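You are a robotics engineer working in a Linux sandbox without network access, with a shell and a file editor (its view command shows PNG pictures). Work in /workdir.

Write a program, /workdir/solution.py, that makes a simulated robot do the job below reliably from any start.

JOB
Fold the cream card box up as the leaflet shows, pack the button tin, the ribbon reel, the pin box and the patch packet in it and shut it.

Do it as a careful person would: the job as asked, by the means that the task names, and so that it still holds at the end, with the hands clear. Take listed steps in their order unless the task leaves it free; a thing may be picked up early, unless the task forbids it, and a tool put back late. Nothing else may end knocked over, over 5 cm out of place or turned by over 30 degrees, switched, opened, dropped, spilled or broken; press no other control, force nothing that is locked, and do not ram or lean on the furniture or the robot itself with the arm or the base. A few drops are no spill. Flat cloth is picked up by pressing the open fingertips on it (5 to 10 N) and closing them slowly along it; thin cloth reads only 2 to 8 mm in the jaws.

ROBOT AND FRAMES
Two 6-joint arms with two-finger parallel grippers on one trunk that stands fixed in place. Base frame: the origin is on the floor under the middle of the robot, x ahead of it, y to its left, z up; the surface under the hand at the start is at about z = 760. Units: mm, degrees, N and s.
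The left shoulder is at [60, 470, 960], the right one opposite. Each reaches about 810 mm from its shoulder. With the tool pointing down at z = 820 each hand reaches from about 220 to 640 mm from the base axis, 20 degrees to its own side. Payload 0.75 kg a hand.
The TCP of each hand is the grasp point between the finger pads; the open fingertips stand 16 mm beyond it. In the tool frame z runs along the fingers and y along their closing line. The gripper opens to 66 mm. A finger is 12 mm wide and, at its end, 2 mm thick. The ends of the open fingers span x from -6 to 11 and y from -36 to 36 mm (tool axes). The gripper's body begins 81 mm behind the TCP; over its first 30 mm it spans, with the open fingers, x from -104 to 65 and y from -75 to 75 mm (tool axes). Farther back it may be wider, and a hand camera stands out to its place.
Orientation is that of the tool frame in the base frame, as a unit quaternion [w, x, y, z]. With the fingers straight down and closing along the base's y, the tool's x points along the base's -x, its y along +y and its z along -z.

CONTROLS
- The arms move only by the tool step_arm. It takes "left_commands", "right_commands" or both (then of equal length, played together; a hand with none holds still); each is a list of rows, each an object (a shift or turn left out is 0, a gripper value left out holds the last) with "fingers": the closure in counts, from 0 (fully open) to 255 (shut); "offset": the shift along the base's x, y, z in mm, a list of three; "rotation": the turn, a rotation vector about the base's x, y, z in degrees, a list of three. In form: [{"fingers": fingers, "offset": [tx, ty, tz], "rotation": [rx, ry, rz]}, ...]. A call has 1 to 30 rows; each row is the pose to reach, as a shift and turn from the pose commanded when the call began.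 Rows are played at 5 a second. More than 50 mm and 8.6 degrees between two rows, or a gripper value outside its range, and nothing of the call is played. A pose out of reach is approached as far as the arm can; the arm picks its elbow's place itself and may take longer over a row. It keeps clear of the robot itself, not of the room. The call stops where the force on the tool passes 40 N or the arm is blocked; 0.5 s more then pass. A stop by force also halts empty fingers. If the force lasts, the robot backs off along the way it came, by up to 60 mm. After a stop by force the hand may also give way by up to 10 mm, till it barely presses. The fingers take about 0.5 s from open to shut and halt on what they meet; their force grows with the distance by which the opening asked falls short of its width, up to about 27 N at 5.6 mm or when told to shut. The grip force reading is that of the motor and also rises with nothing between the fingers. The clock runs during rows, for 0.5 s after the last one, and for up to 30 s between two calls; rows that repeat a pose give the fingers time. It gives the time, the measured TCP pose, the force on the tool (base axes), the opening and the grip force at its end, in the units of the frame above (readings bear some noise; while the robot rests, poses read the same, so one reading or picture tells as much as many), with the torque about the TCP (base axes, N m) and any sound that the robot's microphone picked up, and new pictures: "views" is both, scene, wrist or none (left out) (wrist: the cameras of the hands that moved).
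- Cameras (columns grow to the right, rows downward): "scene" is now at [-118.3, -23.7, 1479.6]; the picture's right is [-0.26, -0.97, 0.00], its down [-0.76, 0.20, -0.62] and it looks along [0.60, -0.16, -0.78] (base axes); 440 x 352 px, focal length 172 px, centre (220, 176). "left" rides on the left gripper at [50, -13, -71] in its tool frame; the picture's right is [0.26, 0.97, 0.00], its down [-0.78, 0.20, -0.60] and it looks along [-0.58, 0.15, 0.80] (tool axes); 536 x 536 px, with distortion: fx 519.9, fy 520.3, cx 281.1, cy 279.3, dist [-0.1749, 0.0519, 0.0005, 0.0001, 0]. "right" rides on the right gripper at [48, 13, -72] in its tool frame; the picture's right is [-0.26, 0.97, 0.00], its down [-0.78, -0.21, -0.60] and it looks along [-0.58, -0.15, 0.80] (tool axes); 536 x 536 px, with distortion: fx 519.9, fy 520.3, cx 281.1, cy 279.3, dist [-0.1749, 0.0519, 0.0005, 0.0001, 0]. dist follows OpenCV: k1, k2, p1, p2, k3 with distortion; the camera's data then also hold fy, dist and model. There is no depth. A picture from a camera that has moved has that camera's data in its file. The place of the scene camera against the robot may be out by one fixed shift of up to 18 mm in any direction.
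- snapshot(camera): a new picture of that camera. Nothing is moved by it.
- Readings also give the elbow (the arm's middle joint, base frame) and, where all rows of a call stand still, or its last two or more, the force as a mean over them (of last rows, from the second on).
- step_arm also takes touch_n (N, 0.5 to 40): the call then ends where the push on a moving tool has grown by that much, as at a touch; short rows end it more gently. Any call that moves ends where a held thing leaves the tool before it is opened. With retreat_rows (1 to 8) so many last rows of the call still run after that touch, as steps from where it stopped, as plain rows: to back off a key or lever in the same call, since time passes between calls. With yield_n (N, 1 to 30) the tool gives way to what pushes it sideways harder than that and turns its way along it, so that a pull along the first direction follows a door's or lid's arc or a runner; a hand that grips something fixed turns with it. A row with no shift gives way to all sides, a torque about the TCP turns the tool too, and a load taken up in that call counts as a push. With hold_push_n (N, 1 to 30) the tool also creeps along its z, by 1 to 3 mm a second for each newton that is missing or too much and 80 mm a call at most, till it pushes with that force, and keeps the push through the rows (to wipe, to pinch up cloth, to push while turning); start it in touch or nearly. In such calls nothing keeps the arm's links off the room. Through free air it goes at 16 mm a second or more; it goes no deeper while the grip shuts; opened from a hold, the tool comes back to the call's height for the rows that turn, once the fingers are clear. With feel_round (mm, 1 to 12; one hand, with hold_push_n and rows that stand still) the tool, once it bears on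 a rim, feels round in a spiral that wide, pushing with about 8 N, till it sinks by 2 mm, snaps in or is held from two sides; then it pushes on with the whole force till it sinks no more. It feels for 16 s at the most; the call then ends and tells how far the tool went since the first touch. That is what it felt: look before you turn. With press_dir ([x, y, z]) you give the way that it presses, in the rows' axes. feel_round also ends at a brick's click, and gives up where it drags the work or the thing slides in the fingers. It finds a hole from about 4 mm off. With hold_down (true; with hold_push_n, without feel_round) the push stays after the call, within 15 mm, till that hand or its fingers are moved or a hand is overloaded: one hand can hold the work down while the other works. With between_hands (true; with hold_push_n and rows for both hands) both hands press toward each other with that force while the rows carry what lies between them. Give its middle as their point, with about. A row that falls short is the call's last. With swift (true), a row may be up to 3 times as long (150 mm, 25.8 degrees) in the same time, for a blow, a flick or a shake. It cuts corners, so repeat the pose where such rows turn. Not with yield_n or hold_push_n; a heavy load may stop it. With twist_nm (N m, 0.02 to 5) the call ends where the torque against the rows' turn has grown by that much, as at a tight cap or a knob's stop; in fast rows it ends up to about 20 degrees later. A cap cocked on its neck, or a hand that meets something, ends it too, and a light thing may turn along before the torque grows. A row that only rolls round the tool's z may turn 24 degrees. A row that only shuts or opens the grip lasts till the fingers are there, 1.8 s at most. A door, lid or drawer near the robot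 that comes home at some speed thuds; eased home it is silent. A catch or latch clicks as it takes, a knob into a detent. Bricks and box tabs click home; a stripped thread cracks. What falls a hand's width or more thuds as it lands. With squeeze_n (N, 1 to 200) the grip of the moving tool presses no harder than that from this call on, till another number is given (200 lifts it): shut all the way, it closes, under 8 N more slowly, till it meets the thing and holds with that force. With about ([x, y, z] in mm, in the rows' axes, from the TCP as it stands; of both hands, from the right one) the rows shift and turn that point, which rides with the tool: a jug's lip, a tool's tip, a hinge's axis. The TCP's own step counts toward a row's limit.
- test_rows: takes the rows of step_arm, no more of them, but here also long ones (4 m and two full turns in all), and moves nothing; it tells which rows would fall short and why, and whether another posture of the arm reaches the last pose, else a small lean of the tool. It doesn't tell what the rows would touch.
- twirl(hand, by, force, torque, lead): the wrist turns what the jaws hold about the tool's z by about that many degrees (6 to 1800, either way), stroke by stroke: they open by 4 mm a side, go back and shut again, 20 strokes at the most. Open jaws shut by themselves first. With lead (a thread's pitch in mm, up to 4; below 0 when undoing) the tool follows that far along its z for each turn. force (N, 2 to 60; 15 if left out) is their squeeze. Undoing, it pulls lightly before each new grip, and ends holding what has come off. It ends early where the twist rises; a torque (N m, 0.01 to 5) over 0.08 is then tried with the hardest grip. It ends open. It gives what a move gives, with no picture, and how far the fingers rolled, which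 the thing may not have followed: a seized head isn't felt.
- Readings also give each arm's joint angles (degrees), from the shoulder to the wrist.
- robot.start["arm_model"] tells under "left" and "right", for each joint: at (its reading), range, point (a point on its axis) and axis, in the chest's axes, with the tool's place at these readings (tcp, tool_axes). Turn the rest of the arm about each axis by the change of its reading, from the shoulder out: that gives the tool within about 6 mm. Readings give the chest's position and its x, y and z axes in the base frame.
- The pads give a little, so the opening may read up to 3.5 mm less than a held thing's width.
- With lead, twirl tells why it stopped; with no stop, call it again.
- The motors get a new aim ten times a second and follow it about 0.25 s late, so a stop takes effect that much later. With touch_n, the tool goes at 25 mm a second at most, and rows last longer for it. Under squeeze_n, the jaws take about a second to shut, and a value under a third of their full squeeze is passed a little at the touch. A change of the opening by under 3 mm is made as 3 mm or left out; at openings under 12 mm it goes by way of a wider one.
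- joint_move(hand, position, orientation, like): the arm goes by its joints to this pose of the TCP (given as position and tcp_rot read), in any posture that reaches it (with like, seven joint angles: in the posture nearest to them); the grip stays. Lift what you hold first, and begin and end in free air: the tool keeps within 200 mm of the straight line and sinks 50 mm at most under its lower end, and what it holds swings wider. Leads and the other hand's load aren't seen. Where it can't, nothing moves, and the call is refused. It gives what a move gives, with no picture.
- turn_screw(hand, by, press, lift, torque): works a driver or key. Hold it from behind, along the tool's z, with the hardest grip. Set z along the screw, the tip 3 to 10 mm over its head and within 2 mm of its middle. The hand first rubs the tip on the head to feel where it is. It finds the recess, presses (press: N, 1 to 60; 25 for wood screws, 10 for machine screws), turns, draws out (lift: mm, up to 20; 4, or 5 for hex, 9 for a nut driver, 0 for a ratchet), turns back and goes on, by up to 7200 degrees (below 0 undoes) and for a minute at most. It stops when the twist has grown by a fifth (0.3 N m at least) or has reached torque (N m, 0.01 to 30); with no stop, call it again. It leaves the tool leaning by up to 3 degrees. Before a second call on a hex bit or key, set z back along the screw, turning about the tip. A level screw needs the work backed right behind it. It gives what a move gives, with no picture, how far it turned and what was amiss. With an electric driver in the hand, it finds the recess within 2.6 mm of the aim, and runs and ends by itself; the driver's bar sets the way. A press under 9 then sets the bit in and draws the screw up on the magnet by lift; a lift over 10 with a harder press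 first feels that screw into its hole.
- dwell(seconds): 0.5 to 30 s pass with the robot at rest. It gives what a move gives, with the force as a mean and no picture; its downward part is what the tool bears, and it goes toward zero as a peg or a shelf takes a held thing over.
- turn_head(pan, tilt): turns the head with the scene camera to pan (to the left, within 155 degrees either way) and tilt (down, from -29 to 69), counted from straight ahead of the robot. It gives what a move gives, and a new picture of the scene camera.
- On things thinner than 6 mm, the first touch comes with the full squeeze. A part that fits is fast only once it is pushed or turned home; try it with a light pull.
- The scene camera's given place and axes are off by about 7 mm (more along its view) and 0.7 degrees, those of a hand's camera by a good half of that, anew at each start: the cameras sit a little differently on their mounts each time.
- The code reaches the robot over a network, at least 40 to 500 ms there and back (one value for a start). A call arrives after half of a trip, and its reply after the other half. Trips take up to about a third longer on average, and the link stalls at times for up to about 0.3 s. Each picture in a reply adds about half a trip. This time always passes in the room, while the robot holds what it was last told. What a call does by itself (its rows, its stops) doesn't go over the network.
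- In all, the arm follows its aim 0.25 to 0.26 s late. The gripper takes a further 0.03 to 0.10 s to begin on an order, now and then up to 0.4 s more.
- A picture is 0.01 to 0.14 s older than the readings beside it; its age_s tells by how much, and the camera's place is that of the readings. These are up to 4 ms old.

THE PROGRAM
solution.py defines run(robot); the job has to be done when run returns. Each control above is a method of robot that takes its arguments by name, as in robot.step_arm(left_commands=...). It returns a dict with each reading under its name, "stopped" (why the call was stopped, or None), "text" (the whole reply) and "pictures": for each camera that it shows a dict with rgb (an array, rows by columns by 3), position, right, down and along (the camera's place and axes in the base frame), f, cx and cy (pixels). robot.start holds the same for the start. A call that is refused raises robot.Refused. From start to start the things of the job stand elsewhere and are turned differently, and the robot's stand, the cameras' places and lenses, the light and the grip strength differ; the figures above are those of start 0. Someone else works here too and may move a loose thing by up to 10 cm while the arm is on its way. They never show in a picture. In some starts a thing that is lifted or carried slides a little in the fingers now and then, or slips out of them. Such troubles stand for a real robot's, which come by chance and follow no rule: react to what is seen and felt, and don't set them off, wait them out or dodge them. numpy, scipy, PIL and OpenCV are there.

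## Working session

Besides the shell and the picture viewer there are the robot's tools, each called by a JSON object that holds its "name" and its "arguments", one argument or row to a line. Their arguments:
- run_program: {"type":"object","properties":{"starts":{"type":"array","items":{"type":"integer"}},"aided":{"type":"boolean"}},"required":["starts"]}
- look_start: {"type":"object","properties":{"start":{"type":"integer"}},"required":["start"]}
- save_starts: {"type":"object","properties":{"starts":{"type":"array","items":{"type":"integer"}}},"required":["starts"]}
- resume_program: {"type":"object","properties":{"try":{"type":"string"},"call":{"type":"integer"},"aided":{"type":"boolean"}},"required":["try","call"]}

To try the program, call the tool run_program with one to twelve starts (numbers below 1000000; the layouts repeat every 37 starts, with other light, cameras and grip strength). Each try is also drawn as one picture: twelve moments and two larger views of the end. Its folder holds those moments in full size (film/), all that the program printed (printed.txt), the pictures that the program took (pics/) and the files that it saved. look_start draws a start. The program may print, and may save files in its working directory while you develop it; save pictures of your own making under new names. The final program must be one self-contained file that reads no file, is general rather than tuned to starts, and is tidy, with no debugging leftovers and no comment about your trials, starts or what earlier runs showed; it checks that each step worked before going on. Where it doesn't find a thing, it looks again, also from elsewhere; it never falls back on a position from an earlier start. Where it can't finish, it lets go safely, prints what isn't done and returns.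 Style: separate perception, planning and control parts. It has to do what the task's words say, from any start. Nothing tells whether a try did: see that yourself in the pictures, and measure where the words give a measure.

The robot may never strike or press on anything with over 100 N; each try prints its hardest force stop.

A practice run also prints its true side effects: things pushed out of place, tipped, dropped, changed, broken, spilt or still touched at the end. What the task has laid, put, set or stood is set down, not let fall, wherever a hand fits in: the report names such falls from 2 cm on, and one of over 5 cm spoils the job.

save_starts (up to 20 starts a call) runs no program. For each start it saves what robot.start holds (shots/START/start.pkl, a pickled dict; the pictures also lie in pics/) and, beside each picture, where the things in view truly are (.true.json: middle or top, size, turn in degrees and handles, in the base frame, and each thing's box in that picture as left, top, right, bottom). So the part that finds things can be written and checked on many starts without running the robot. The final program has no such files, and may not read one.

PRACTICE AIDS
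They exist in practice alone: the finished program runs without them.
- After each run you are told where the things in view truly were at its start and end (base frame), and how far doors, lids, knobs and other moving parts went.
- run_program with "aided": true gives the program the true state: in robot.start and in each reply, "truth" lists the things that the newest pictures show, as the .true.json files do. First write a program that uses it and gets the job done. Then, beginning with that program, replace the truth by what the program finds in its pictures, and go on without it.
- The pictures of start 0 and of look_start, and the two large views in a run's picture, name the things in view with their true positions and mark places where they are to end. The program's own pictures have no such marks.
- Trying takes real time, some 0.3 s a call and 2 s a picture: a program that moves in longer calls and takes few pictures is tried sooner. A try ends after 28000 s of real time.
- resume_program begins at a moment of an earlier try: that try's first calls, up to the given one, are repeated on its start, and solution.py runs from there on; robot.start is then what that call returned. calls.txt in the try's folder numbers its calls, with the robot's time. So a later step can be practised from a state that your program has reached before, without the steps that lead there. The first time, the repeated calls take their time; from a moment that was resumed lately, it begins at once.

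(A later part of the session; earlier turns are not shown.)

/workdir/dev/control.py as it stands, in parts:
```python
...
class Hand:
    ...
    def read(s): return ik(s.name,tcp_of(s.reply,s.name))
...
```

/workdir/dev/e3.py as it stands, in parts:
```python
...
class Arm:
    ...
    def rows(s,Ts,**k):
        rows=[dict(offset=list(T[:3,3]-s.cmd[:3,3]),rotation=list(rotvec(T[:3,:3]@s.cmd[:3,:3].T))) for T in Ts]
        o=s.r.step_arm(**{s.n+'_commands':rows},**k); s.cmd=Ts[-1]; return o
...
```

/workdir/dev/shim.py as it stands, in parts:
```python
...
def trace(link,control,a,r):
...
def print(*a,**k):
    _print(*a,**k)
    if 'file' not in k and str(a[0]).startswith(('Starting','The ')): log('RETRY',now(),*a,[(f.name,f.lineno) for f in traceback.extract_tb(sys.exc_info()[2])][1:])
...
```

```bash
cd /workdir; cat dev/shim.py; cat dev/r.py; cat dev/resume.txt; ls dev/ck | head -30; ls runs | tail -75 | tr '\n' ' '
```

```text
# ---------------------------------------------------------------- dev shim
import pickle, os, traceback, copy
np.set_printoptions(precision=1,suppress=True,linewidth=200)
LOG=open('log.txt','w'); NS=[0]; ANG={}; JOB=[None]; TRUE={}; OPT={}
def log(*a): print(*a,file=LOG,flush=True)
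SHORT={'left side':'side+','right side':'side-','left front ear':'front ear+','right front ear':'front ear-','left back ear':'back ear+','right back ear':'back ear-','front wall':'front','wall top':'top','inner wall':'inner','back wall':'back','lid':'lid','left lid wing':'wing+','right lid wing':'wing-','lid flap':'flap'}
ABBR=lambda k:k.replace('front ear','fe').replace('back ear','be').replace('side','s').replace('wing','w')
def absorb(r):
    for t in r.get('truth',[]):
        n=SHORT.get(t['name'].replace('cream card box ',''))
        if n: ANG[n]=t['now']
        if t['name']=='cream card box': TRUE['box']=on_table(*t['centre'][:2],t['yaw']-180); TRUE['tilt']=t['tilt']; TRUE['z']=t['centre'][2]
        if t['name'] in THINGS: TRUE[t['name']]=t
def vec(v,f='%.1f'): return '['+' '.join(f%x for x in v)+']'
def angs(keys=None): return ' '.join('%s=%.0f'%(ABBR(k),v) for k,v in ANG.items() if abs(v)>.5 and (keys is None or k in keys))
_call=Link.call
def call(self,control,**a):
    r=_call(self,control,**a); absorb(r)
    if r.get('stopped') and 'held thing' not in r['stopped']: log('  STOP',r['stopped'][11:30],re.sub('.*limit','',r['stopped'])[:9 if 'limit' in r['stopped'] else 120],'t%.0f'%r['time_s'],' '.join('%s:%d'%(f.name,f.lineno) for f in traceback.extract_stack()[-6:-1] if f.name not in ('send','follow','call')))
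    if r.get('time_s',0)>OPT.get('until',1e9): OPT.pop('until'); raise Unfinished('time')
    for l in re.findall('heard.*',r['text']): log('  SOUND',l[:60])
    for l in re.findall('.*out of reach.*',r['text'])[:1]: log('  SHORT',l[:6],l[55:170])
    try: trace(self,control,a,r)
    except Exception as e: TR.write('trace error %r\n'%e)
    return r
TR=open('trace.txt','w'); NC=[0]; WAS={}
def trace(link,control,a,r):
    NC[0]+=1; j=JOB[0]
    if control!='step_arm' or j is None or j.box is None: return
    who='/'.join(f.name for f in traceback.extract_stack()[-9:-2] if f.name not in ('send','follow','call','run','<module>','main'))
    B=j.box.pose; out='%d t%.0f %s'%(NC[0],r['time_s'],who[-34:])
    for hand in link.hands:
        if hand.side+'_commands' in a:
            C=inv(B)@hand.now(); g=hand.opening()
            out+=' %s%s%s e%s F%s g%.0f/%.0f'%(hand.side[0],vec(apply(C,TIP-[0,g/2,0]),'%.0f'),vec(apply(C,TIP+[0,g/2,0]),'%.0f'),vec(B[:3,:3].T@hand.error(),'%.0f'),vec(B[:3,:3].T@hand.force(),'%.0f'),g,hand.reading('grasp_force'))
    ch=[k for k in ANG if abs(ANG[k]-WAS.get(k,0))>.9]; WAS.update({k:ANG[k] for k in ch})
    if 'box' in TRUE: out+=' B'+vec(place_of(inv(B)@TRUE['box']),'%.0f')+('z%.0f'%(TRUE['z']-761.5) if TRUE['z']>763.5 else '')
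    TR.write(out+' '+' '.join('%s=%.0f'%(ABBR(k),ANG[k]) for k in ch)+'\n'); TR.flush()
Link.call=call
def now(): return JOB[0].link.reply['time_s']
_look=Hand.look; LAST={}
def look(self):
    v=_look(self); NS[0]+=1; j=JOB[0]; LAST['view']=v
    cv2.imwrite('v%03d.png'%NS[0],v.rgb[:,:,::-1]); w=copy.copy(v); w.rgb=w.shade=None; w.free=np.packbits(v.free)
    pickle.dump(dict(view=vars(w),side=self.side,prior=(j.box.pose,dict(j.box.angles),dict(j.box.doubt)),true=(TRUE.get('box'),dict(ANG)),things={k:TRUE.get(k) for k in THINGS},gap=self.opening(),offsets=self.arm.offsets),open('v%03d.pkl'%NS[0],'wb'))
    return v
Hand.look=look
_result=Fit.result
def result(self): LAST['fit']=self; return _result(self)
Fit.result=result
_survey=Job.survey
def survey(self,hand,*a,**k):
    n=NS[0]
    try: _survey(self,hand,*a,**k)
    finally:
        b=self.box; f=LAST.get('fit'); e=place_of(b.pose)-place_of(TRUE['box']) if 'box' in TRUE else place_of(b.pose)
        log(' t%.0f %s v%d%s'%(now(),hand.side[0],NS[0],'(x%d)'%(NS[0]-n) if NS[0]-n>1 else ''),vec(place_of(b.pose),'%.0f'),vec(e,'%.0f'),f and '%.2f/%.0f'%f.agreement(),' '.join('%s=%.0f(%+.0f %.1f)'%(ABBR(k),ANG.get(k,0),b.angles[k]-ANG.get(k,0),f.agreement(k)[0] if f else 0) for k in HINGES if (abs(b.angles[k]-ANG.get(k,0))>4.5 and b.doubt.get(k,1)>0) or k in k_panels(a,k0)) if (k0:=k) is not None else '')
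_survey_lid=Job.survey_lid
def survey_lid(self,*a): _survey_lid(self,*a); log('  closure %.0f'%self.box.closure(),angs(['back','lid','flap']))
Job.survey_lid=survey_lid
def k_panels(a,k): return k.get('panels',a[2] if len(a)>2 else ())
Job.survey=survey
_cal=Job.calibrate
def calibrate(self,hand,*a,**k):
    _cal(self,hand,*a,**k); log(' t%.0f cal'%now(),hand.side,vec(hand.arm.offsets[:12]),vec(place_of(self.box.pose)-place_of(TRUE.get('box',np.eye(4)))))
Job.calibrate=calibrate
_bend=bend
_catch=catch_edge; CATCH=[]
def catch_edge(hand,c,start,depth,tilt):
    r=_catch(hand,c,start,depth,tilt); CATCH.extend(([tilt] if start<12 else [])+[depth+r]); return r
def bend(hand,c,start,goal,*a):
    del CATCH[:]; r=_bend(hand,c,start,goal,*a); log('  bend %.0f->%.0f d%.0f lean %d'%(start,r,c.depth(start),c.lean),vec(CATCH) if CATCH else ''); return r
_lower=lower
def lower(hand,T):
    r=_lower(hand,T)
    if not r: log('  lower blocked at',vec(hand.now()[:3,3]-T[:3,3]),'F',vec(hand.force()))
    return r
_note_things=Job.note_things
def note_things(self,view):
    r=_note_things(self,view)
    log(' t%.0f things v%d'%(now(),NS[0]),' '.join('%s%s%s'%(n.split()[-1],vec(self.things[n].place,'%.0f'),vec(self.things[n].place[:2]-TRUE[n]['centre'][:2],'%.0f') if n in TRUE else '') for n in r)); return r
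Job.note_things=note_things
_take,_put=take,put
def take(hand,hold,thing):
    r=_take(hand,hold,thing); log('  take',thing.name,hand.side[0],hold.yaw,'c%.0f'%hold.cost,r,'g%.1f/%.0f'%(hand.opening(),hand.reading('grasp_force'))); return r
def put(hand,hold,thing):
    r=_put(hand,hold,thing); log('  put',vec(thing.place,'%.0f'),r,'g%.1f'%hand.opening()); return r
def note(hand,tag,keys=None,cams=()):
    for c in cams:
        im=hand.link.picture(c)['rgb']; NS[0]+=1; cv2.imwrite('d%03d_%s_%s.jpg'%(NS[0],tag,c),(255*(im[:,:,::-1]/255.)**.6).astype(np.uint8))
    B=JOB[0].box.pose; C=inv(B)@hand.now(); g=hand.opening()
    log('  ',tag,hand.side[0],vec(apply(C,TIP-[0,g/2,0]),'%.0f'),vec(apply(C,TIP+[0,g/2,0]),'%.0f'),'F',vec(hand.force(),'%.0f'),'g%.1f/%.0f'%(g,hand.reading('grasp_force')),vec(place_of(inv(B)@TRUE['box']),'%.0f') if 'box' in TRUE else '',angs(keys or OPT.get('keys')))
_follow=Hand.follow
def follow(self,path,*a,**k):
    r=_follow(self,path,*a,**k)
    if OPT.get('trace') and (self.push.any() or OPT['trace']>1): note(self,'p%.0f'%self.push[2])
    return r
Hand.follow=follow
_servo=Hand.servo
def servo(self,*a,**k):
    t=OPT.pop('trace',0); r=_servo(self,*a,**k); OPT['trace']=t
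    if t: note(self,'s%.0f'%np.linalg.norm(self.error()),cams=OPT.get('cams',()))
    return r
Hand.servo=servo
def plain(o):
    if type(o).__name__ in ('Hand','Arm','Box','Room','Thing'): return (type(o).__name__,{k:plain(v) for k,v in vars(o).items() if k!='link'},'obj')
    if isinstance(o,dict): return {k:plain(v) for k,v in o.items()}
    return o
def unplain(o,link):
    if isinstance(o,tuple) and len(o)==3 and isinstance(o[2],str) and o[2]=='obj':
        x=object.__new__(globals()[o[0]])
        if o[0]=='Hand': x.__init__(link,o[1]['side'],None)
        if o[0]=='Room': x.__init__()
        vars(x).update({k:unplain(v,link) for k,v in o[1].items()}); return x
    if isinstance(o,dict): return {k:unplain(v,link) for k,v in o.items()}
    return o
def checkpoint(tag):
    j=JOB[0]; t=j.link.call('dwell',seconds=.5)['time_s']
    pickle.dump(dict(tag=tag,t=t,n=NS[0],ANG=ANG,TRUE=TRUE,job={k:plain(v) for k,v in vars(j).items() if k!='link'}),open('ck_%s.pkl'%tag,'wb')); log('CK',tag,t,angs())
_print=print
def print(*a,**k):
    _print(*a,**k)
    if 'file' not in k and str(a[0]).startswith(('Starting','The ')): log('RETRY',now(),*a,[(f.name,f.lineno) for f in traceback.extract_tb(sys.exc_info()[2])][1:])
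import sys
def run(robot):
    job=JOB[0]=Job(robot); absorb(robot.start); steps=[s for _,s in job.steps()]; names=[s.__name__ for s in steps]; first=0
    if robot.start['time_s']>0:
        import glob
        for f in sorted(glob.glob('/workdir/runs/*/ck_*.pkl'),reverse=True):
            d=pickle.load(open(f,'rb'))
            if isinstance(d,dict) and abs(d['t']-robot.start['time_s'])<.051 and np.linalg.norm(forward('right',d['job']['right'][1]['q'])[:3,3]-robot.start['right_position'])<25: break
        else: raise SystemExit('no checkpoint')
        vars(job).update({k:unplain(v,job.link) for k,v in d['job'].items()}); ANG.update(d['ANG']); TRUE.update(d['TRUE']); NS[0]=d['n']; job.left.room=job.right.room=job.room; job.link.hands=[job.left,job.right]; log('RESUME',f)
        job.things={n:t if isinstance(t,Thing) else Thing(n,(*t,place_of(job.tray)[2])) for n,t in job.things.items()}
        if job.box.angles['front']>80 and job.box.doubt.get('front',0)>0: job.box=job.box.but(TUCKED)
        first=names.index(d['tag'])+1 if d['tag'] in names else len(names); OPT['from']=d['tag']
    try:
        if 'setup' in globals(): setup(job)
        for s in steps[first:]:
            if OPT.get('before')==s.__name__: break
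            job.do(s); checkpoint(s.__name__)
        if 'extra' in globals(): extra(job)
    except Exception as e:
        log('FAIL',repr(e),[(f.name,f.lineno) for f in traceback.extract_tb(e.__traceback__)][1:]); print('FAIL',e)
    if 'extra' not in globals(): job.finish()
    log('END',now(),angs())
import sys,glob
for run in sorted(glob.glob('/workdir/runs/'+sys.argv[1]+'*')):
    calls={l.split()[1]:l.split()[0] for l in open(run+'/calls.txt') if 'dwell' in l}
    print(run.split('/')[-1],' '.join('%s:%s'%(l.split()[1],calls.get('%.1f'%float(l.split()[2]),'?')) for l in open(run+'/log.txt') if l.startswith('CK')))
/workdir/runs/057_start19/ck_lout.pkl099_start14 099_start23 099_start25 099_start27 099_start28 099_start29 099_start30 099_start32 099_start34 099_start35 099_start5 100_start10 100_start14 100_start27 100_start28 101_start10 101_start14 101_start27 102_start10 102_start14 102_start27 103_start10 103_start14 103_start27 103_start5 104_start0 104_start12 104_start15 104_start17 104_start18 104_start19 104_start2 104_start21 104_start24 104_start26 104_start33 104_start9 105_start1 105_start12 105_start26 105_start28 105_start29 105_start3 105_start32 105_start33 105_start34 105_start36 105_start6 105_start8 106_start37 106_start39 106_start41 106_start44 106_start46 106_start48 106_start50 106_start52 106_start60 106_start62 106_start67 106_start72 107_start44 107_start7 108_start42 108_start47 108_start51 108_start53 108_start54 108_start55 108_start56 108_start57 108_start58 108_start59 108_start61 108_start68 
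```

```bash
cd /workdir; cat runs/108_start54/printed.txt | head; ls runs/108_start54 | head; wc -l runs/108_start54/calls.txt; head -5 runs/108_start54/calls.txt; ls runs/108_start54/pics | wc -l; cat dev/pm.py
```

```text
Starting a step again: the lid does not stay down.
Not done: shut the box (the box is not seen as it should be).
calls.txt
film
film.png
pics
printed.txt
solution.py
1798 runs/108_start54/calls.txt
1 4.2 s step_arm
2 5.1 s joint_move
3 7.3 s step_arm
4 8.2 s joint_move
5 8.4 s snapshot
292
import cv2,glob,numpy as np,os,sys
run,a,b=sys.argv[1],int(sys.argv[2]),int(sys.argv[3]); S=int(sys.argv[4]) if len(sys.argv)>4 else 280
fs=[f for f in sorted(glob.glob('/workdir/runs/%s/pics/*.png'%run),key=lambda f:int(os.path.basename(f).split('_')[0])) if a<=int(os.path.basename(f).split('_')[0])<=b]
ims=[]
for f in fs:
    im=cv2.imread(f); im=cv2.resize((255*(im/255.)**.65).astype(np.uint8),(S,S),interpolation=cv2.INTER_AREA); cv2.putText(im,os.path.basename(f)[:-4],(4,16),0,.55,(0,255,255),1); ims.append(im)
c=1400//S
while len(ims)%c: ims.append(ims[0]*0)
cv2.imwrite('/workdir/v/a.png',np.vstack([np.hstack(ims[i:i+c]) for i in range(0,len(ims),c)])); print(len(fs))
```

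```bash
cd /workdir; for r in 104_start0 105_start36; do echo == $r; sed -n '/CK crease_front/,/CK tuck_front/p' runs/$r/log.txt | cut -c1-200; done; grep -c . runs/105_start36/trace.txt; grep "raise_wall\|swing_down" runs/105_start36/trace.txt | cut -c1-170 | awk 'NR%2==1' | head -70
```

```text
== 104_start0
CK crease_front 902.4 s-=72 front=50 fe-=80 top=1 inner=73 s+=70 be-=77 fe+=76 be+=80
 t919 r v51 [387 -240 -0] [2 9 1] 0.69/365 front=49(-11 0.6) inner=73(+10 0.6)
 t937 r v52 [387 -244 0] [3 5 1] 0.66/326 front=48(-8 0.5) inner=73(+11 0.5)
 t954 r v53 [385 -240 0] [2 10 1] 0.67/388 front=48(-7 0.6) inner=73(+10 0.5)
  STOP row 4 (right hand):  at 44 N  t1014 servo:2335 servo:1483
  SHORT left h n: row 1 (row 1: the arm would meet the robot's body; short by 4.0 mm and 0.0 degrees)
  SHORT left h n: row 1 (row 1: the arm would meet the robot's body; short by 3.0 mm and 0.0 degrees)
  STOP row 1 (left hand):   at 42 N  t1065 tuck_front:1976 press_top:1686
 t1083 r v54 [417 -233 5] [5 10 2] 0.78/391 fe+=79(+14 0.7) fe-=80(+13 0.6)
 t1106 r v55 [388 -237 1] [2 9 1] 0.78/328 
 t1126 r v56 [386 -233 1] [1 12 1] 0.73/344 
 t1144 r v57 [385 -234 1] [2 10 1] 0.76/318 
  SHORT left h n: row 1 (row 1: the arm would meet the robot's body; short by 7.0 mm and 1.0 degrees)
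  SHORT left h n: row 1 (row 1: the arm would meet the robot's body; short by 7.0 mm and 1.0 degrees)
  SHORT left h n: row 1 (row 1: the arm would meet the robot's body; short by 4.0 mm and 0.0 degrees)
  SOUND heard: click, click
 t1285 r v58 [377 -228 -1] [4 11 1] 0.73/290 be+=80(+5 0.6)
CK tuck_front 1297.2 s-=89 front=90 fe-=90 top=79 inner=100 s+=89 be-=77 fe+=90 be+=80
== 105_start36
CK crease_front 952.9 front=33 top=1 inner=84 fe+=78 fe-=80 s+=77 s-=82 be+=78 be-=76
 t971 r v53 [387 -238 -0] [-6 7 1] 0.73/376 be-=76(+9 0.0)
 t990 r v54 [390 -240 0] [-4 4 1] 0.72/328 
  SHORT left h n: row 1 (row 1: the arm would meet the robot's body; short by 4.0 mm and 0.0 degrees)
  SHORT left h n: row 1 (row 1: the arm would meet the robot's body; short by 6.0 mm and 1.0 degrees)
  SHORT left h n: row 1 (row 1: the arm would meet the robot's body; short by 3.0 mm and 0.0 degrees)
  SHORT left h n: row 1 (row 1: the arm would meet the robot's body; short by 5.0 mm and 1.0 degrees)
  SHORT left h n: row 1 (row 1: the arm would meet the robot's body; short by 4.0 mm and 0.0 degrees)
  SHORT left h n: row 1 (row 1: the arm would meet the robot's body; short by 7.0 mm and 1.0 degrees)
  SHORT left h n: row 1 (row 1: the arm would meet the robot's body; short by 7.0 mm and 1.0 degrees)
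  SHORT left h n: row 1 (row 1: the arm would meet the robot's body; short by 5.0 mm and 1.0 degrees)
 t1213 r v56(x2) [390 -293 3] [-6 6 0] 0.79/360 
 t1224 r v57 [389 -294 3] [-7 5 0] 0.74/334 s-=83(+5 0.6)
 t1245 r v58 [387 -236 -0] [-6 7 1] 0.79/330 
  bend 13->63 d1 lean 0 [1.6]
 t1280 r v59 [388 -235 -0] [-5 8 1] 0.67/358 s-=84(+11 0.6) fe-=80(+7 0.4) front=23(+2 0.7)
  bend 24->79 d7 lean 0 [6.6]
 t1318 r v60 [386 -239 -0] [-5 7 1] 0.68/340 s-=82(+13 0.7) front=30(+1 0.7)
  bend 31->84 d10 lean 0 [11.4]
 t1353 r v61 [384 -240 0] [-6 8 0] 0.76/325 front=36(+1 0.9)
 t1376 r v62 [387 -243 0] [-3 3 0] 0.69/332 
  SOUND heard: click, click
 t1515 r v63 [371 -219 -3] [-1 8 1] 0.71/307 be+=78(+6 1.0)
CK tuck_front 1528.6 front=90 top=82 inner=97 fe+=90 fe-=90 s+=89 s-=91 be+=78 be-=76
1357
557 t1009 do/tuck_front/raise_wall/travel r[30 -64 3][30 2 2] e[-0 -1 -0] F[-1 0 19] g66/0 l[-63 181 127][-63 226 78] e[-1 0 3] F[-2 2 1] g66/0 B[4 -4 -1] inner=84
560 t1018 tuck_front/raise_wall/servo/servo r[30 -64 3][30 2 2] e[-0 -1 -1] F[-1 -0 18] g66/0 l[-59 52 95][-59 96 46] e[3 3 -2] F[-2 7 1] g66/0 B[4 -4 -1] front=90 inner=
562 t1020 tuck_front/raise_wall/servo/servo r[30 -64 2][30 1 2] e[-0 -1 -1] F[-1 -2 18] g66/0 l[-59 50 97][-59 94 48] e[3 1 0] F[-2 9 -1] g66/0 B[4 -5 -0] 
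564 t1023 tuck_front/raise_wall/servo/servo r[30 -65 2][30 1 2] e[0 -2 -1] F[1 1 20] g66/0 l[-62 60 72][-62 92 36] e[0 -1 1] F[1 2 1] g48/1 B[3 -7 1] front=88
566 t1026 tuck_front/raise_wall/servo/servo r[30 -65 2][30 1 2] e[0 -2 -1] F[-1 -0 19] g66/0 l[-61 58 58][-61 92 21] e[1 -2 2] F[-1 6 3] g50/2 B[3 -7 1] front=89 inner=90
568 t1027 tuck_front/raise_wall/servo/servo r[30 -65 2][30 1 2] e[0 -2 -1] F[0 -1 21] g66/0 l[-61 58 57][-62 92 21] e[0 -1 1] F[1 1 3] g50/1 B[3 -7 1] inner=94
570 t1030 tuck_front/raise_wall/servo/servo r[30 -65 2][30 1 2] e[0 -2 -1] F[0 -0 19] g66/0 l[-65 60 49][-65 94 14] e[-3 0 -1] F[-2 7 3] g49/0 B[3 -7 1] inner=110
572 t1033 tuck_front/raise_wall/servo/servo r[31 -65 3][30 0 2] e[0 -3 -1] F[-2 -1 5] g66/0 l[-65 61 44][-65 92 12] e[-3 -2 -2] F[-1 2 2] g45/2 B[3 -8 1] inner=115
574 t1034 tuck_front/raise_wall/servo/servo r[30 -65 2][31 1 2] e[1 -2 -1] F[-1 -0 10] g66/0 l[-65 61 45][-65 92 13] e[-3 -2 -1] F[-1 4 -0] g45/1 B[3 -8 1] 
576 t1037 tuck_front/raise_wall/servo/servo r[31 -66 2][31 -0 2] e[1 -3 -1] F[-2 -1 6] g66/0 l[-58 67 58][-58 92 31] e[4 -2 14] F[-3 4 2] g37/0 B[4 -10 2] front=82 top=2 
578 t1039 tuck_front/raise_wall/servo/servo r[31 -66 2][31 0 2] e[1 -3 -1] F[1 -1 8] g66/0 l[-57 67 59][-57 90 34] e[5 -3 16] F[3 -3 -2] g34/1 B[4 -12 2] inner=94
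580 t1041 tuck_front/raise_wall/servo/servo r[31 -66 2][31 0 2] e[1 -3 -1] F[1 -0 8] g66/0 l[-57 70 56][-57 90 35] e[5 -4 15] F[3 -3 -1] g29/2 B[4 -12 2] front=82 inner=1
582 t1042 tuck_front/raise_wall/servo/servo r[31 -66 2][31 0 2] e[1 -3 -1] F[-0 -0 8] g66/0 l[-57 72 55][-57 91 34] e[5 -2 14] F[-1 -1 2] g29/0 B[4 -12 2] inner=105
588 t1052 tuck_front/swing_down/servo/servo r[58 51 75][58 101 75] e[0 1 -1] F[1 0 0] g51/0 B[4 -18 2] front=71 fe+=87 fe-=87
590 t1056 tuck_front/swing_down/servo/servo r[58 53 51][57 104 52] e[-1 3 5] F[-1 -0 10] g51/7 B[6 -25 3] front=60 top=3 inner=111 fe+=86 fe-=86
592 t1057 tuck_front/swing_down/servo/servo r[56 52 42][56 101 42] e[-2 1 -5] F[-0 0 2] g49/0 B[5 -42 3] front=44 top=2 inner=104 fe-=83
594 t1059 tuck_front/swing_down/servo/servo r[61 53 41][61 96 41] e[3 -2 5] F[-2 -1 1] g43/0 B[4 -46 2] inner=100 fe+=83
596 t1062 tuck_front/swing_down/servo/servo r[58 54 36][59 97 36] e[1 -1 -0] F[-1 -1 0] g43/0 B[5 -46 2] front=46 inner=96 s+=85
598 t1064 tuck_front/swing_down/servo/servo r[60 63 28][61 97 28] e[2 1 -1] F[0 0 5] g34/3 B[16 -44 7]z50 front=65 inner=81 s+=82
600 t1067 tuck_front/swing_down/servo/servo r[59 65 26][60 97 26] e[2 3 -2] F[3 2 6] g32/2 B[15 -44 9]z58 front=57
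602 t1069 tuck_front/swing_down/servo/servo r[55 69 26][56 93 26] e[-3 -1 3] F[1 0 3] g24/2 B[9 -38 8]z66 front=61 inner=94 fe-=84 s+=74 s-=83
604 t1071 tuck_front/swing_down/servo/servo r[58 70 22][58 95 22] e[-0 1 -1] F[-3 -2 3] g25/2 B[8 -34 7]z70 front=52 inner=98 fe+=75 fe-=82
606 t1073 tuck_front/swing_down/servo/servo r[59 73 20][60 96 20] e[1 -4 1] F[-5 -3 7] g23/19 B[6 -25 5]z74 
608 t1075 tuck_front/swing_down/servo/servo r[61 74 20][61 97 20] e[3 -3 1] F[-2 -3 10] g23/17 B[6 -23 4]z76 inner=95
750 t1401 tuck_front/raise_wall/servo/servo r[30 -63 2][30 2 2] e[0 -0 -1] F[-2 -3 19] g65/0 l[-62 111 60][-62 155 11] e[0 -0 0] F[-2 3 4] g66/0 B[3 -3 -0] inner=105
752 t1408 tuck_front/raise_wall/servo/servo r[30 -63 2][30 2 2] e[0 -1 -1] F[-2 -2 18] g65/0 l[-59 50 96][-59 95 47] e[3 2 -0] F[-2 8 0] g66/0 B[3 -4 -0] front=90 fe+=90 
754 t1409 tuck_front/raise_wall/servo/servo r[30 -63 2][30 2 2] e[0 -0 -1] F[-1 -3 18] g65/0 l[-58 50 96][-59 94 48] e[4 1 -0] F[-4 10 0] g66/1 B[3 -4 -0] 
756 t1412 tuck_front/raise_wall/servo/servo r[31 -64 2][31 1 2] e[1 -2 -1] F[-3 -2 20] g65/0 l[-61 63 65][-62 96 29] e[1 2 -6] F[2 -0 1] g49/0 B[3 -6 1] front=82 fe+=88 f
758 t1414 tuck_front/raise_wall/servo/servo r[31 -64 2][31 1 2] e[1 -2 -1] F[-1 -3 19] g65/0 l[-63 59 66][-63 94 28] e[-1 -0 3] F[-3 8 3] g52/1 B[3 -6 1] front=85 inner=8
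760 t1417 tuck_front/raise_wall/servo/servo r[31 -64 2][31 1 2] e[1 -2 -1] F[-2 -2 18] g65/0 l[-62 59 59][-62 93 23] e[-0 -1 4] F[-2 7 3] g50/1 B[3 -6 1] front=86 inner=9
762 t1419 tuck_front/raise_wall/servo/servo r[31 -64 2][31 1 2] e[1 -2 -1] F[-3 -3 19] g65/0 l[-63 60 51][-64 92 16] e[-2 -1 1] F[-1 4 3] g48/0 B[3 -6 1] top=3 inner=103
764 t1421 tuck_front/raise_wall/servo/servo r[31 -64 2][31 1 2] e[1 -2 -1] F[-1 -2 18] g65/0 l[-63 60 50][-63 93 15] e[-1 -1 -0] F[-3 7 4] g48/1 B[3 -6 1] inner=105
766 t1424 tuck_front/raise_wall/servo/servo r[31 -65 2][31 1 2] e[1 -2 -1] F[-2 -3 9] g65/0 l[-64 61 46][-64 92 14] e[-2 -2 -0] F[1 -1 -0] g45/1 B[4 -7 1] front=86 inner=
768 t1426 tuck_front/raise_wall/servo/servo r[31 -65 2][31 1 2] e[1 -2 -1] F[-2 -3 13] g65/0 l[-64 62 46][-65 93 14] e[-3 -2 -0] F[3 -5 -1] g44/1 B[4 -7 1] 
770 t1428 tuck_front/raise_wall/servo/servo r[31 -65 2][31 1 2] e[1 -2 -1] F[1 -1 6] g66/0 l[-60 68 56][-61 91 31] e[2 -2 13] F[3 -3 -4] g35/1 B[4 -9 2] front=83 inner=10
772 t1430 tuck_front/raise_wall/servo/servo r[31 -65 2][31 1 2] e[1 -2 -1] F[-0 -2 6] g66/0 l[-60 68 56][-60 91 31] e[2 -2 13] F[0 0 -0] g34/1 B[4 -9 2] 
774 t1432 tuck_front/raise_wall/servo/servo r[31 -65 2][31 1 2] e[1 -2 -1] F[-1 -2 6] g66/0 l[-60 71 53][-60 92 31] e[2 -2 12] F[2 -2 1] g30/1 B[4 -10 2] 
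780 t1440 do/tuck_front/swing_down r[56 49 124][56 101 124] e[-2 -0 -1] F[-4 -4 -1] g52/0 B[4 -11 2] front=80
782 t1443 tuck_front/swing_down/servo/servo r[57 50 73][57 102 73] e[-1 0 -3] F[2 2 1] g52/0 B[4 -11 2] 
784 t1446 tuck_front/swing_down/servo/servo r[58 49 61][58 101 61] e[-0 0 4] F[0 0 1] g52/0 B[4 -11 2] front=78
786 t1448 tuck_front/swing_down/servo/servo r[58 50 46][58 99 47] e[-0 -0 0] F[-0 -0 3] g49/0 B[4 -12 2] front=79 inner=113 s-=86
788 t1450 tuck_front/swing_down/servo/servo r[58 53 35][58 96 35] e[-0 -2 -1] F[-3 -3 4] g43/0 B[5 -11 2] 
790 t1453 tuck_front/swing_down/servo/servo r[61 69 26][62 94 26] e[4 -0 3] F[-5 -4 6] g25/2 B[7 -7 2] front=90 top=8 inner=140
792 t1454 tuck_front/swing_down/servo/servo r[61 69 24][61 93 24] e[3 -0 1] F[-1 -2 5] g25/3 B[7 -7 2] s+=90 s-=90
794 t1457 tuck_front/swing_down/servo/servo r[61 74 23][61 93 23] e[3 -1 3] F[-3 -6 14] g19/10 B[7 -7 2] top=24 inner=135
796 t1459 tuck_front/swing_down/servo/servo r[60 80 18][60 93 18] e[2 -2 -1] F[1 -4 11] g13/14 B[6 -7 2] top=43 inner=128
```

```bash
cd /workdir; sed -n '/^HINGES/,/^class Box/p' src/a_geometry.py | head -90; sed -n 227,256p src/c_planning.py; sed -n 211,226p src/c_planning.py
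```

```text
HINGES = NAMES[1:]


def signed(name, sign):
    return name + ('+' if sign > 0 else '-')


def panel_frames(angles):
    """For each panel, the motion that takes it from the flat blank to its folded place."""
    frames = {'floor': np.eye(4)}
    for name in HINGES:
        parent, (x, y), (dx, dy), _ = PANELS[name]
        angle = angles.get(name, 0.0)
        frames[name] = frames[parent] @ turn_about((dy, -dx, 0), (x, y, CARD / 2), angle) if angle else frames[parent]
    return frames


def outline_samples(step=5.0):
    """Rows of (panel, x, y, outward x, outward y, panel across a crease or -1, panel across a slit or -1)."""
    def panel_at(point, among):
        return next((NAMES.index(other) for other in among if inside(PANELS[other][3], *point)), -1)

    rows = []
    for index, name in enumerate(NAMES):
        others = [other for other in NAMES if other != name]
        joined = [other for other in others if name == PANELS[other][0] or other == PANELS[name][0]]
        for polygon in [PANELS[name][3]] + ([SLOT, mirrored(SLOT)] if name == 'floor' else []):
            corners = np.array(polygon, float)
            for a, b in zip(corners, np.roll(corners, -1, 0)):
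                count = int(np.linalg.norm(b - a) / step + 0.2)
                out = unit((b - a)[::-1] * (1, -1))
                for t in (np.arange(count) + 0.5) / max(count, 1):
                    p = a + t * (b - a)
                    rows.append((index, *p, *out, panel_at(p + 0.5 * out, joined), panel_at(p + 4.2 * out, NAMES)))
    return np.array(rows, float)


SAMPLES = outline_samples()
# The frame that is printed on the outside of the lid: rows of a point and the direction across the line.
FRAME = np.array([(x, y, 0, 0, 1, 0) for x in range(-70, 71, 5) for y in (-303.8, -152.3)]
                 + [(x, y, 0, 1, 0, 0) for y in range(-293, -162, 5) for x in (80.7, -80.7)], float)


def rest_angle(reached):
    """Where a crease springs back to from the farthest angle that it was bent to."""
    return max(0.0, 0.6 * (reached - 14))


class Box:
def across(box, x, rear, front, turn=0.0, lean=0.0):
    """Pose and gap with the fingertips at two points (y, z) of the box's section at x."""
    line, middle = np.subtract(front, rear), np.add(front, rear) / 2
    R = box.facing(rot('x', bearing(line)) @ rot('y', lean) @ rot('z', turn))
    return tip_pose(R, box.point(x, *middle)), float(np.linalg.norm(line))


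def section(name, y, out=0.0, **angles):
    """Where the line y of the flat blank comes to lie, as (y, z), on the outer face of its panel."""
    return apply(panel_frames(angles)[name], (0, y, -out))[1:]


def on_hem(slope, radius):
    """A point on the inner wall's upper face while that hangs from the upright front wall at a slope."""
    return section('inner', 149.3 + radius, front=90, top=20, inner=70 + slope)


def lowest(path):
    """How near the body of the hand comes to the table."""
    return min(apply(T, HULL[:4])[:, 2].min() for T in path) - TABLE


def clearance(A, B):
    """The distance between the bodies of two hands."""
    low, high = np.array([-104, -75, -135]), np.array([65, 75, -81])
    grid = np.array(list(itertools.product(*np.linspace(low, high, 5).T)))
    beyond_box = [np.maximum(low - p, p - high) for p in (apply(inv(A) @ B, grid), apply(inv(B) @ A, grid))]
    return min((np.linalg.norm(np.maximum(d, 0), axis=1) + np.minimum(d.max(1), 0)).min() for d in beyond_box)


def plan_shift(arm, box, places, sides=(-1, 1)):
    """A side wall, and poses with the jaws across it: where it stands, and with the box at each of the places."""
    def path(option):
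        sx, y, turn = option
        R = rot('z', turn) @ DOWN
        lean = 32 * heading(min(90.0, box.angles[signed('side', sx)]))[0]
        return ([box.pose @ tip_pose(R, (sx * (96.5 + lean), y, 33))]
                + [on_table(*place) @ tip_pose(R, (sx * 96.5, y, 35)) for place in places])

    options = [(sx, y, turn) for sx in sides if box.angles[signed('side', sx)] > 60
               for y in (0, -20, 20) for turn in (90, -90)]
    best = easiest(arm, options, path,
                   lambda option: 0.05 * abs(option[1]) + 0.02 * abs(arm.joints(path(option)[0])[5]))
    return signed('side', best[0]), path(best)
```

```bash
cd /workdir; cat > dev/tk.py <<'EOF'
import glob,re,sys,numpy as np
pats=sys.argv[1:] or ['104','105']
for pat in pats:
  for run in sorted(glob.glob('/workdir/runs/%s_*'%pat)):
    try: L=open(run+'/trace.txt').read().splitlines()
    except: continue
    A={}; att=[]; cur=None; prev=''
    for l in L:
        who=l.split()[2]
        if 'raise_wall' in who and (cur is None or cur['stage']!='raise'):
            cur=dict(stage='raise',before=dict(A),ez=[],by=[],fz=[],t=l.split()[1],press=0); att.append(cur)
        for k,v in re.findall(r' ([a-z]+[+-]?)=(-?\d+)',l): A[k]=int(v)
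        if cur is None: continue
        if 'swing_down' in who:
            if cur['stage']=='raise': cur['mid']=dict(A)
            cur['stage']='swing'
            m=re.search(r' r\[(.*?)\]\[(.*?)\] e\[(.*?)\] F\[(.*?)\]',l)
            cur['ez'].append(float(m.group(3).split()[2])); cur['fz'].append(float(m.group(4).split()[2])); cur['z']=float(m.group(1).split()[2])
            cur['B']=re.search(r'B\[.*?\](z\d+)?',l).group(0); cur['swung']=dict(A)
        if 'press_top' in who: cur['stage']='press'; cur['end']=dict(A); cur['press']+=1
    f=lambda d,ks:' '.join('%3d'%d.get(k,0) for k in ks.split())
    for a in att:
        if 'end' not in a and 'swung' not in a: continue
        e=a.get('end',a['swung'])
        print(run.split('/')[-1].ljust(11),a['t'].ljust(5),'s',f(a['before'],'s+ s- fe+ fe- front inner'),'|',f(a['mid'],'s+ s- fe+ fe- front top inner'),'| ez%3.0f fz%3.0f z%3.0f'%(max(a['ez']),max(a['fz']),a['z']),a['B'].ljust(14),f(a['swung'],'front top inner'),'|',f(e,'front top inner'),a['press'])
EOF
python3 dev/tk.py 099 104 105; grep -n "TUCKED" -A3 src/a_geometry.py | head -12; sed -n '/^class Box/,/def frames/p' src/a_geometry.py | head -50
```

```text
104_start0  t975  s  79  77  78  80  48  72 |  76  76 116 111  95   1  84 | ez 36 fz 30 z 54 B[22 -4 6]      91   3  97 |  53   2  89 34
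104_start0  t1163 s  79  77  79  80  52  89 |  81  81  96  96  92   0 101 | ez  8 fz 13 z 15 B[1 -10 2]      90  52 123 |  90  79 100 41
104_start12 t968  s  80  78  76  81  32  86 |  78  78 104 104  93   1  90 | ez 14 fz 23 z 15 B[-2 0 5]       90  53 122 |  90  86  95 33
104_start15 t1222 s  89  89  83  83  31  82 |  86  86  90  90  88   2  96 | ez  5 fz 12 z 20 B[5 -3 3]       90  32 132 |  90  80  99 25
104_start17 t901  s  77  88  78  80  24  85 |  83  83  90  90  90   5 116 | ez  6 fz 12 z 17 B[-2 -8 1]      90  48 124 |  90  87  92 32
104_start18 t980  s  82  89  78  84  35  85 |  85  86  89  89  90   6 127 | ez  6 fz 12 z 20 B[2 -7 -0]      90  46 124 |  90  83  96 31
104_start19 t915  s  77  85  76  82  34  86 |  78  82  87  88  81   2  96 | ez  4 fz 10 z 21 B[-5 5 3]       90  50 123 |  90  83  97 31
104_start2  t1064 s  82  77  79  83  31  89 |  84  84  88  89  83   2 114 | ez  9 fz 13 z 20 B[-1 6 1]       90  43 128 |  90  82  98 30
104_start21 t1082 s  80  79  78  81  28  89 |  86  86  89  89  87   5 122 | ez 11 fz 11 z 18 B[-7 12 3]      90  43 126 |  90  87  92 31
104_start24 t1033 s  78  88  79  84  34  85 |  83  85  90  89  89   3 113 | ez  7 fz 11 z 14 B[4 -10 0]      90  51 122 |  90  86  94 32
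104_start26 t1052 s  80  85  77  82  40  84 |  83  82  90  90  90   3 116 | ez  5 fz 12 z 17 B[-2 3 3]       90  47 124 |  90  80  99 28
104_start9  t914  s  85  82  78  83  33  85 |  83  83  89  89  87   3 111 | ez  8 fz 14 z 16 B[-0 -12 3]     90  51 123 |  90  81  99 29
105_start1  t966  s  78  85  77  81  31  82 |  82  82  90  90  90   8 111 | ez  6 fz 13 z 16 B[1 -4 1]       90  50 123 |  90  86  95 33
105_start12 t984  s  80  87  76  82  32  86 |  86  86  89  90  89   4 126 | ez  4 fz 12 z 14 B[-10 4 2]      90  53 122 |  90  81  98 30
105_start26 t1228 s  86  84  82  82  43  89 |  82  82  89  89  90   3 114 | ez  9 fz 15 z 15 B[-1 1 3]       90  51 122 |  90  82  98 28
105_start28 t1078 s  80  77  80  82  35  86 |  84  84  90  90  89   8 122 | ez 10 fz 16 z 19 B[-6 4 1]       90  41 125 |  90  79 100 35
105_start29 t1029 s  85  86  80  79  33  82 |  81  81  89  89  86   3 106 | ez  9 fz 12 z 17 B[4 -7 1]       90  51 122 |  90  80  99 28
105_start3  t994  s  79  78  79  84  35  86 |  84  84  90  89  90   7 122 | ez  6 fz 13 z 20 B[6 1 2]        90  45 124 |  90  81  99 27
105_start32 t980  s  88  86  83  78  30  86 |  84  84  90  90  90   5 120 | ez  9 fz 14 z 15 B[-1 -3 1]      90  51 122 |  90  81  98 25
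105_start33 t1209 s  90  78  85  83  38  87 |  89  89  89  88  82   4 121 | ez  7 fz 12 z 20 B[4 -5 -1]      90  34 132 |  90  90  91 33
105_start34 t1018 s  81  90  78  85  35  84 |  83  87  89  90  89   5 116 | ez  7 fz 11 z 17 B[-3 1 2]       90  50 123 |  90  86  93 30
105_start36 t1009 s  88  89  84  84  33  85 |  86  85  88  88  73   2 106 | ez  5 fz 10 z 20 B[6 -23 4]z76   54   3  95 |  14   0  85 48
105_start36 t1399 s  89  82  84  80  33  83 |  86  85  88  89  80   3 109 | ez  4 fz 14 z 17 B[4 -5 1]       90  48 126 |  90  83  97 29
105_start6  t1177 s  81  84  79  81  31  89 |  86  85  88  89  86   3 119 | ez  7 fz 12 z 14 B[-2 -3 1]      90  49 124 |  90  82  98 30
105_start8  t1092 s  79  80  78  83  34  86 |  83  83  89  90  88   3 113 | ez  8 fz 11 z 18 B[-5 9 3]       90  49 123 |  90  88  92 28
285:TUCKED = {'side+': 89.0, 'side-': 89.0, 'front ear+': 89.6, 'front ear-': 89.6,
286-          'front': 89.5, 'top': 84.0, 'inner': 95.0}
287-HINGES = NAMES[1:]
288-
class Box:
    """What is known of the box: its pose, the angles of its creases, and how far each is in doubt."""

    def __init__(self, T, angles=None, doubt=None):
        self.pose = T
        self.angles = {**dict.fromkeys(HINGES, 0.0), **(angles or {})}
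        self.doubt = dict(doubt or {})

    def expect(self, name, angle, doubt=8.0):
        self.angles[name] = float(angle)
        self.doubt[name] = doubt

    def but(self, angles, doubt=0.0):
        """The same box with some creases at other angles."""
        return Box(self.pose, {**self.angles, **angles}, {**self.doubt, **dict.fromkeys(angles, doubt)})

    def closure(self):
        """How far the back wall and the lid are bent together; 180 when the box is shut."""
        return self.angles['back'] + self.angles['lid']

    def point(self, x, y, z):
        return apply(self.pose, (x, y, z))

    def facing(self, R):
        """A tool orientation that is given in the box's axes, counted from straight down."""
        return self.pose[:3, :3] @ R @ DOWN

    def rim(self):
        """Points along the edges of the panels that stand off the table."""
        frames = panel_frames(self.angles)
        stack = np.array([frames[name] for name in NAMES])[SAMPLES[:, 0].astype(int)]
        points = np.einsum('nij,nj->ni', stack[:, :3], np.c_[SAMPLES[:, 1:3], [(CARD / 2, 1)] * len(SAMPLES)])
        return apply(self.pose, points[points[:, 2] > 8])


# ======================================================================================
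# Model of the things to pack
# ======================================================================================

# name: hue in degrees, size (long, short, height), whether it is round
THINGS = {'ribbon reel': (355, (50, 50, 20), True), 'pin box': (50, (52, 36, 18), False),
          'patch packet': (130, (56, 42, 20), False), 'button tin': (225, (49, 49, 20), True)}
SHELF = TABLE + 3.3  # the floors of the tray and of the box


class Thing:
    """A thing that lies at (x, y, yaw), with its size as it lies."""

    def __init__(self, name, place, size=None):
        self.name, self.place = name, np.array(place, float)
```

```bash
cd /workdir; cat > dev/tk2.py <<'EOF'
import glob,re,sys,numpy as np
for pat in sys.argv[1:]:
  for run in sorted(glob.glob('/workdir/runs/%s_*'%pat)):
    try: T=open(run+'/log.txt').read(); L=open(run+'/trace.txt').read().splitlines()
    except: continue
    if 'CK crease_lid' not in T: continue
    a=T.split('CK crease_front')[1].split('CK tuck_front')[0]; b=T.split('CK crease_lid')[1]
    sv=lambda t:[(m[0],np.array(m[1].split(),float)) for m in re.findall(r' t\d+ ([rl]) v\S+ \[.*?\] \[(.*?)\]',t)]
    s=sv(b); i=[k for k,(h,_) in enumerate(s) if h=='l']
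    if not i: continue
    i=i[0]; pre=sv(T.split('CK crease_front')[0])[-1:]+sv(a.split('SOUND')[0])
    # front angle while the left finger is in the lay: wall's y at the finger's height against the finger's believed place
    A={}; rows=[]; att=0; prev=''
    for l in L:
        who=l.split()[2]
        for k,v in re.findall(r' ([a-z]+[+-]?)=(-?\d+)',l): A[k]=int(v)
        if 'raise_wall' in who and ' l[' in l:
            m=re.search(r' l\[(.*?)\]\[(.*?)\]',l); x,y,z=map(float,m.group(2).split()); B=list(map(float,re.search(r'B\[(.*?)\]',l).group(1).split()))
            if 40<z<52 and A['front']>75 and y<100: rows.append(y-(91.5+z/np.tan(np.radians(A['front'])))-B[1]+62*np.radians(B[2])); rows[-1]=(rows[-1],B[1])
        if 'swing_down' in who and rows: break
    r=np.array(rows)
    print(run.split('/')[-1].ljust(11),'r before',pre[-1][1] if len(pre)<4 else pre[2][1],'r',s[i-1][1],'l',s[i][1],'| left finger believed - true %.1f, box believed - true %.1f'%(r[:,0].mean(),-r[:,1].mean()) if len(r) else '')
EOF
python3 dev/tk2.py 104 105
```

```text
104_start0  r before [3. 5. 1.] r [ 4. 12.  1.] l [-1. 10.  1.] 
104_start12 r before [ 8. -5. -0.] r [ 8. -3. -0.] l [14. -4. -0.] 
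104_start15 r before [0. 0. 1.] r [-1.  7.  1.] l [-1.  3.  1.] | left finger believed - true -24.3, box believed - true 4.2
104_start17 r before [3. 8. 1.] r [0. 8. 1.] l [-1.  7.  1.] 
104_start18 r before [-1.  8.  1.] r [-4. 13.  1.] l [-7. 14.  0.] | left finger believed - true 12.0, box believed - true 9.8
104_start19 r before [ 8. -5. -1.] r [ 7. -3. -1.] l [ 4. -4. -1.] | left finger believed - true -2.4, box believed - true -5.0
104_start2  r before [ 1. -6. -0.] r [ 1. -4. -1.] l [-0. -6. -1.] | left finger believed - true -4.4, box believed - true -5.0
104_start21 r before [  2. -13.  -1.] r [  4. -12.  -1.] l [ 10. -15.  -1.] | left finger believed - true -8.8, box believed - true -10.6
104_start24 r before [-9.  8.  2.] r [-9. 11.  1.] l [-13.  10.   1.] | left finger believed - true 8.5, box believed - true 7.2
104_start26 r before [ 1. -5. -1.] r [-1. -1. -0.] l [-2. -3.  0.] | left finger believed - true -25.8, box believed - true -1.7
104_start9  r before [-2.  6.  1.] r [-4.  8.  1.] l [1. 7. 1.] 
105_start1  r before [-4.  2.  0.] r [-7.  4. -0.] l [-10.   3.   0.] 
105_start12 r before [ 8. -5. -0.] r [ 7. -3. -0.] l [ 6. -4. -0.] | left finger believed - true -24.7, box believed - true -1.0
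105_start26 r before [-1. -4. -1.] r [-1. -1. -0.] l [-4. -3.  0.] 
105_start28 r before [5. 1. 0.] r [ 3.  0. -0.] l [ 4.  2. -0.] | left finger believed - true 0.5, box believed - true -1.0
105_start29 r before [-4.  5.  1.] r [-6. 10.  1.] l [-7.  7.  1.] | left finger believed - true 7.0, box believed - true 8.0
105_start3  r before [-6. -2.  0.] r [-5.  2.  0.] l [-8. -0.  1.] | left finger believed - true 1.8, box believed - true -1.0
105_start32 r before [3. 2. 1.] r [2. 0. 0.] l [-0.  2.  0.] | left finger believed - true -21.2, box believed - true 3.0
105_start33 r before [-1.  9.  1.] r [-4. 11.  1.] l [-2.  8.  1.] | left finger believed - true -12.6, box believed - true 16.0
105_start34 r before [ 1. -3. -0.] r [ 1. -1. -1.] l [-1.  2. -1.] | left finger believed - true -0.1, box believed - true -2.2
105_start36 r before [-4.  4.  1.] r [-4.  5.  1.] l [-7.  7.  1.] | left finger believed - true 7.2, box believed - true 4.5
105_start6  r before [1. 8. 1.] r [-1.  8.  1.] l [-3.  5.  1.] | left finger believed - true -19.1, box believed - true 9.0
105_start8  r before [  9. -11.  -1.] r [ 7. -8. -1.] l [  7. -10.  -0.] | left finger believed - true -27.3, box believed - true -8.0
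```

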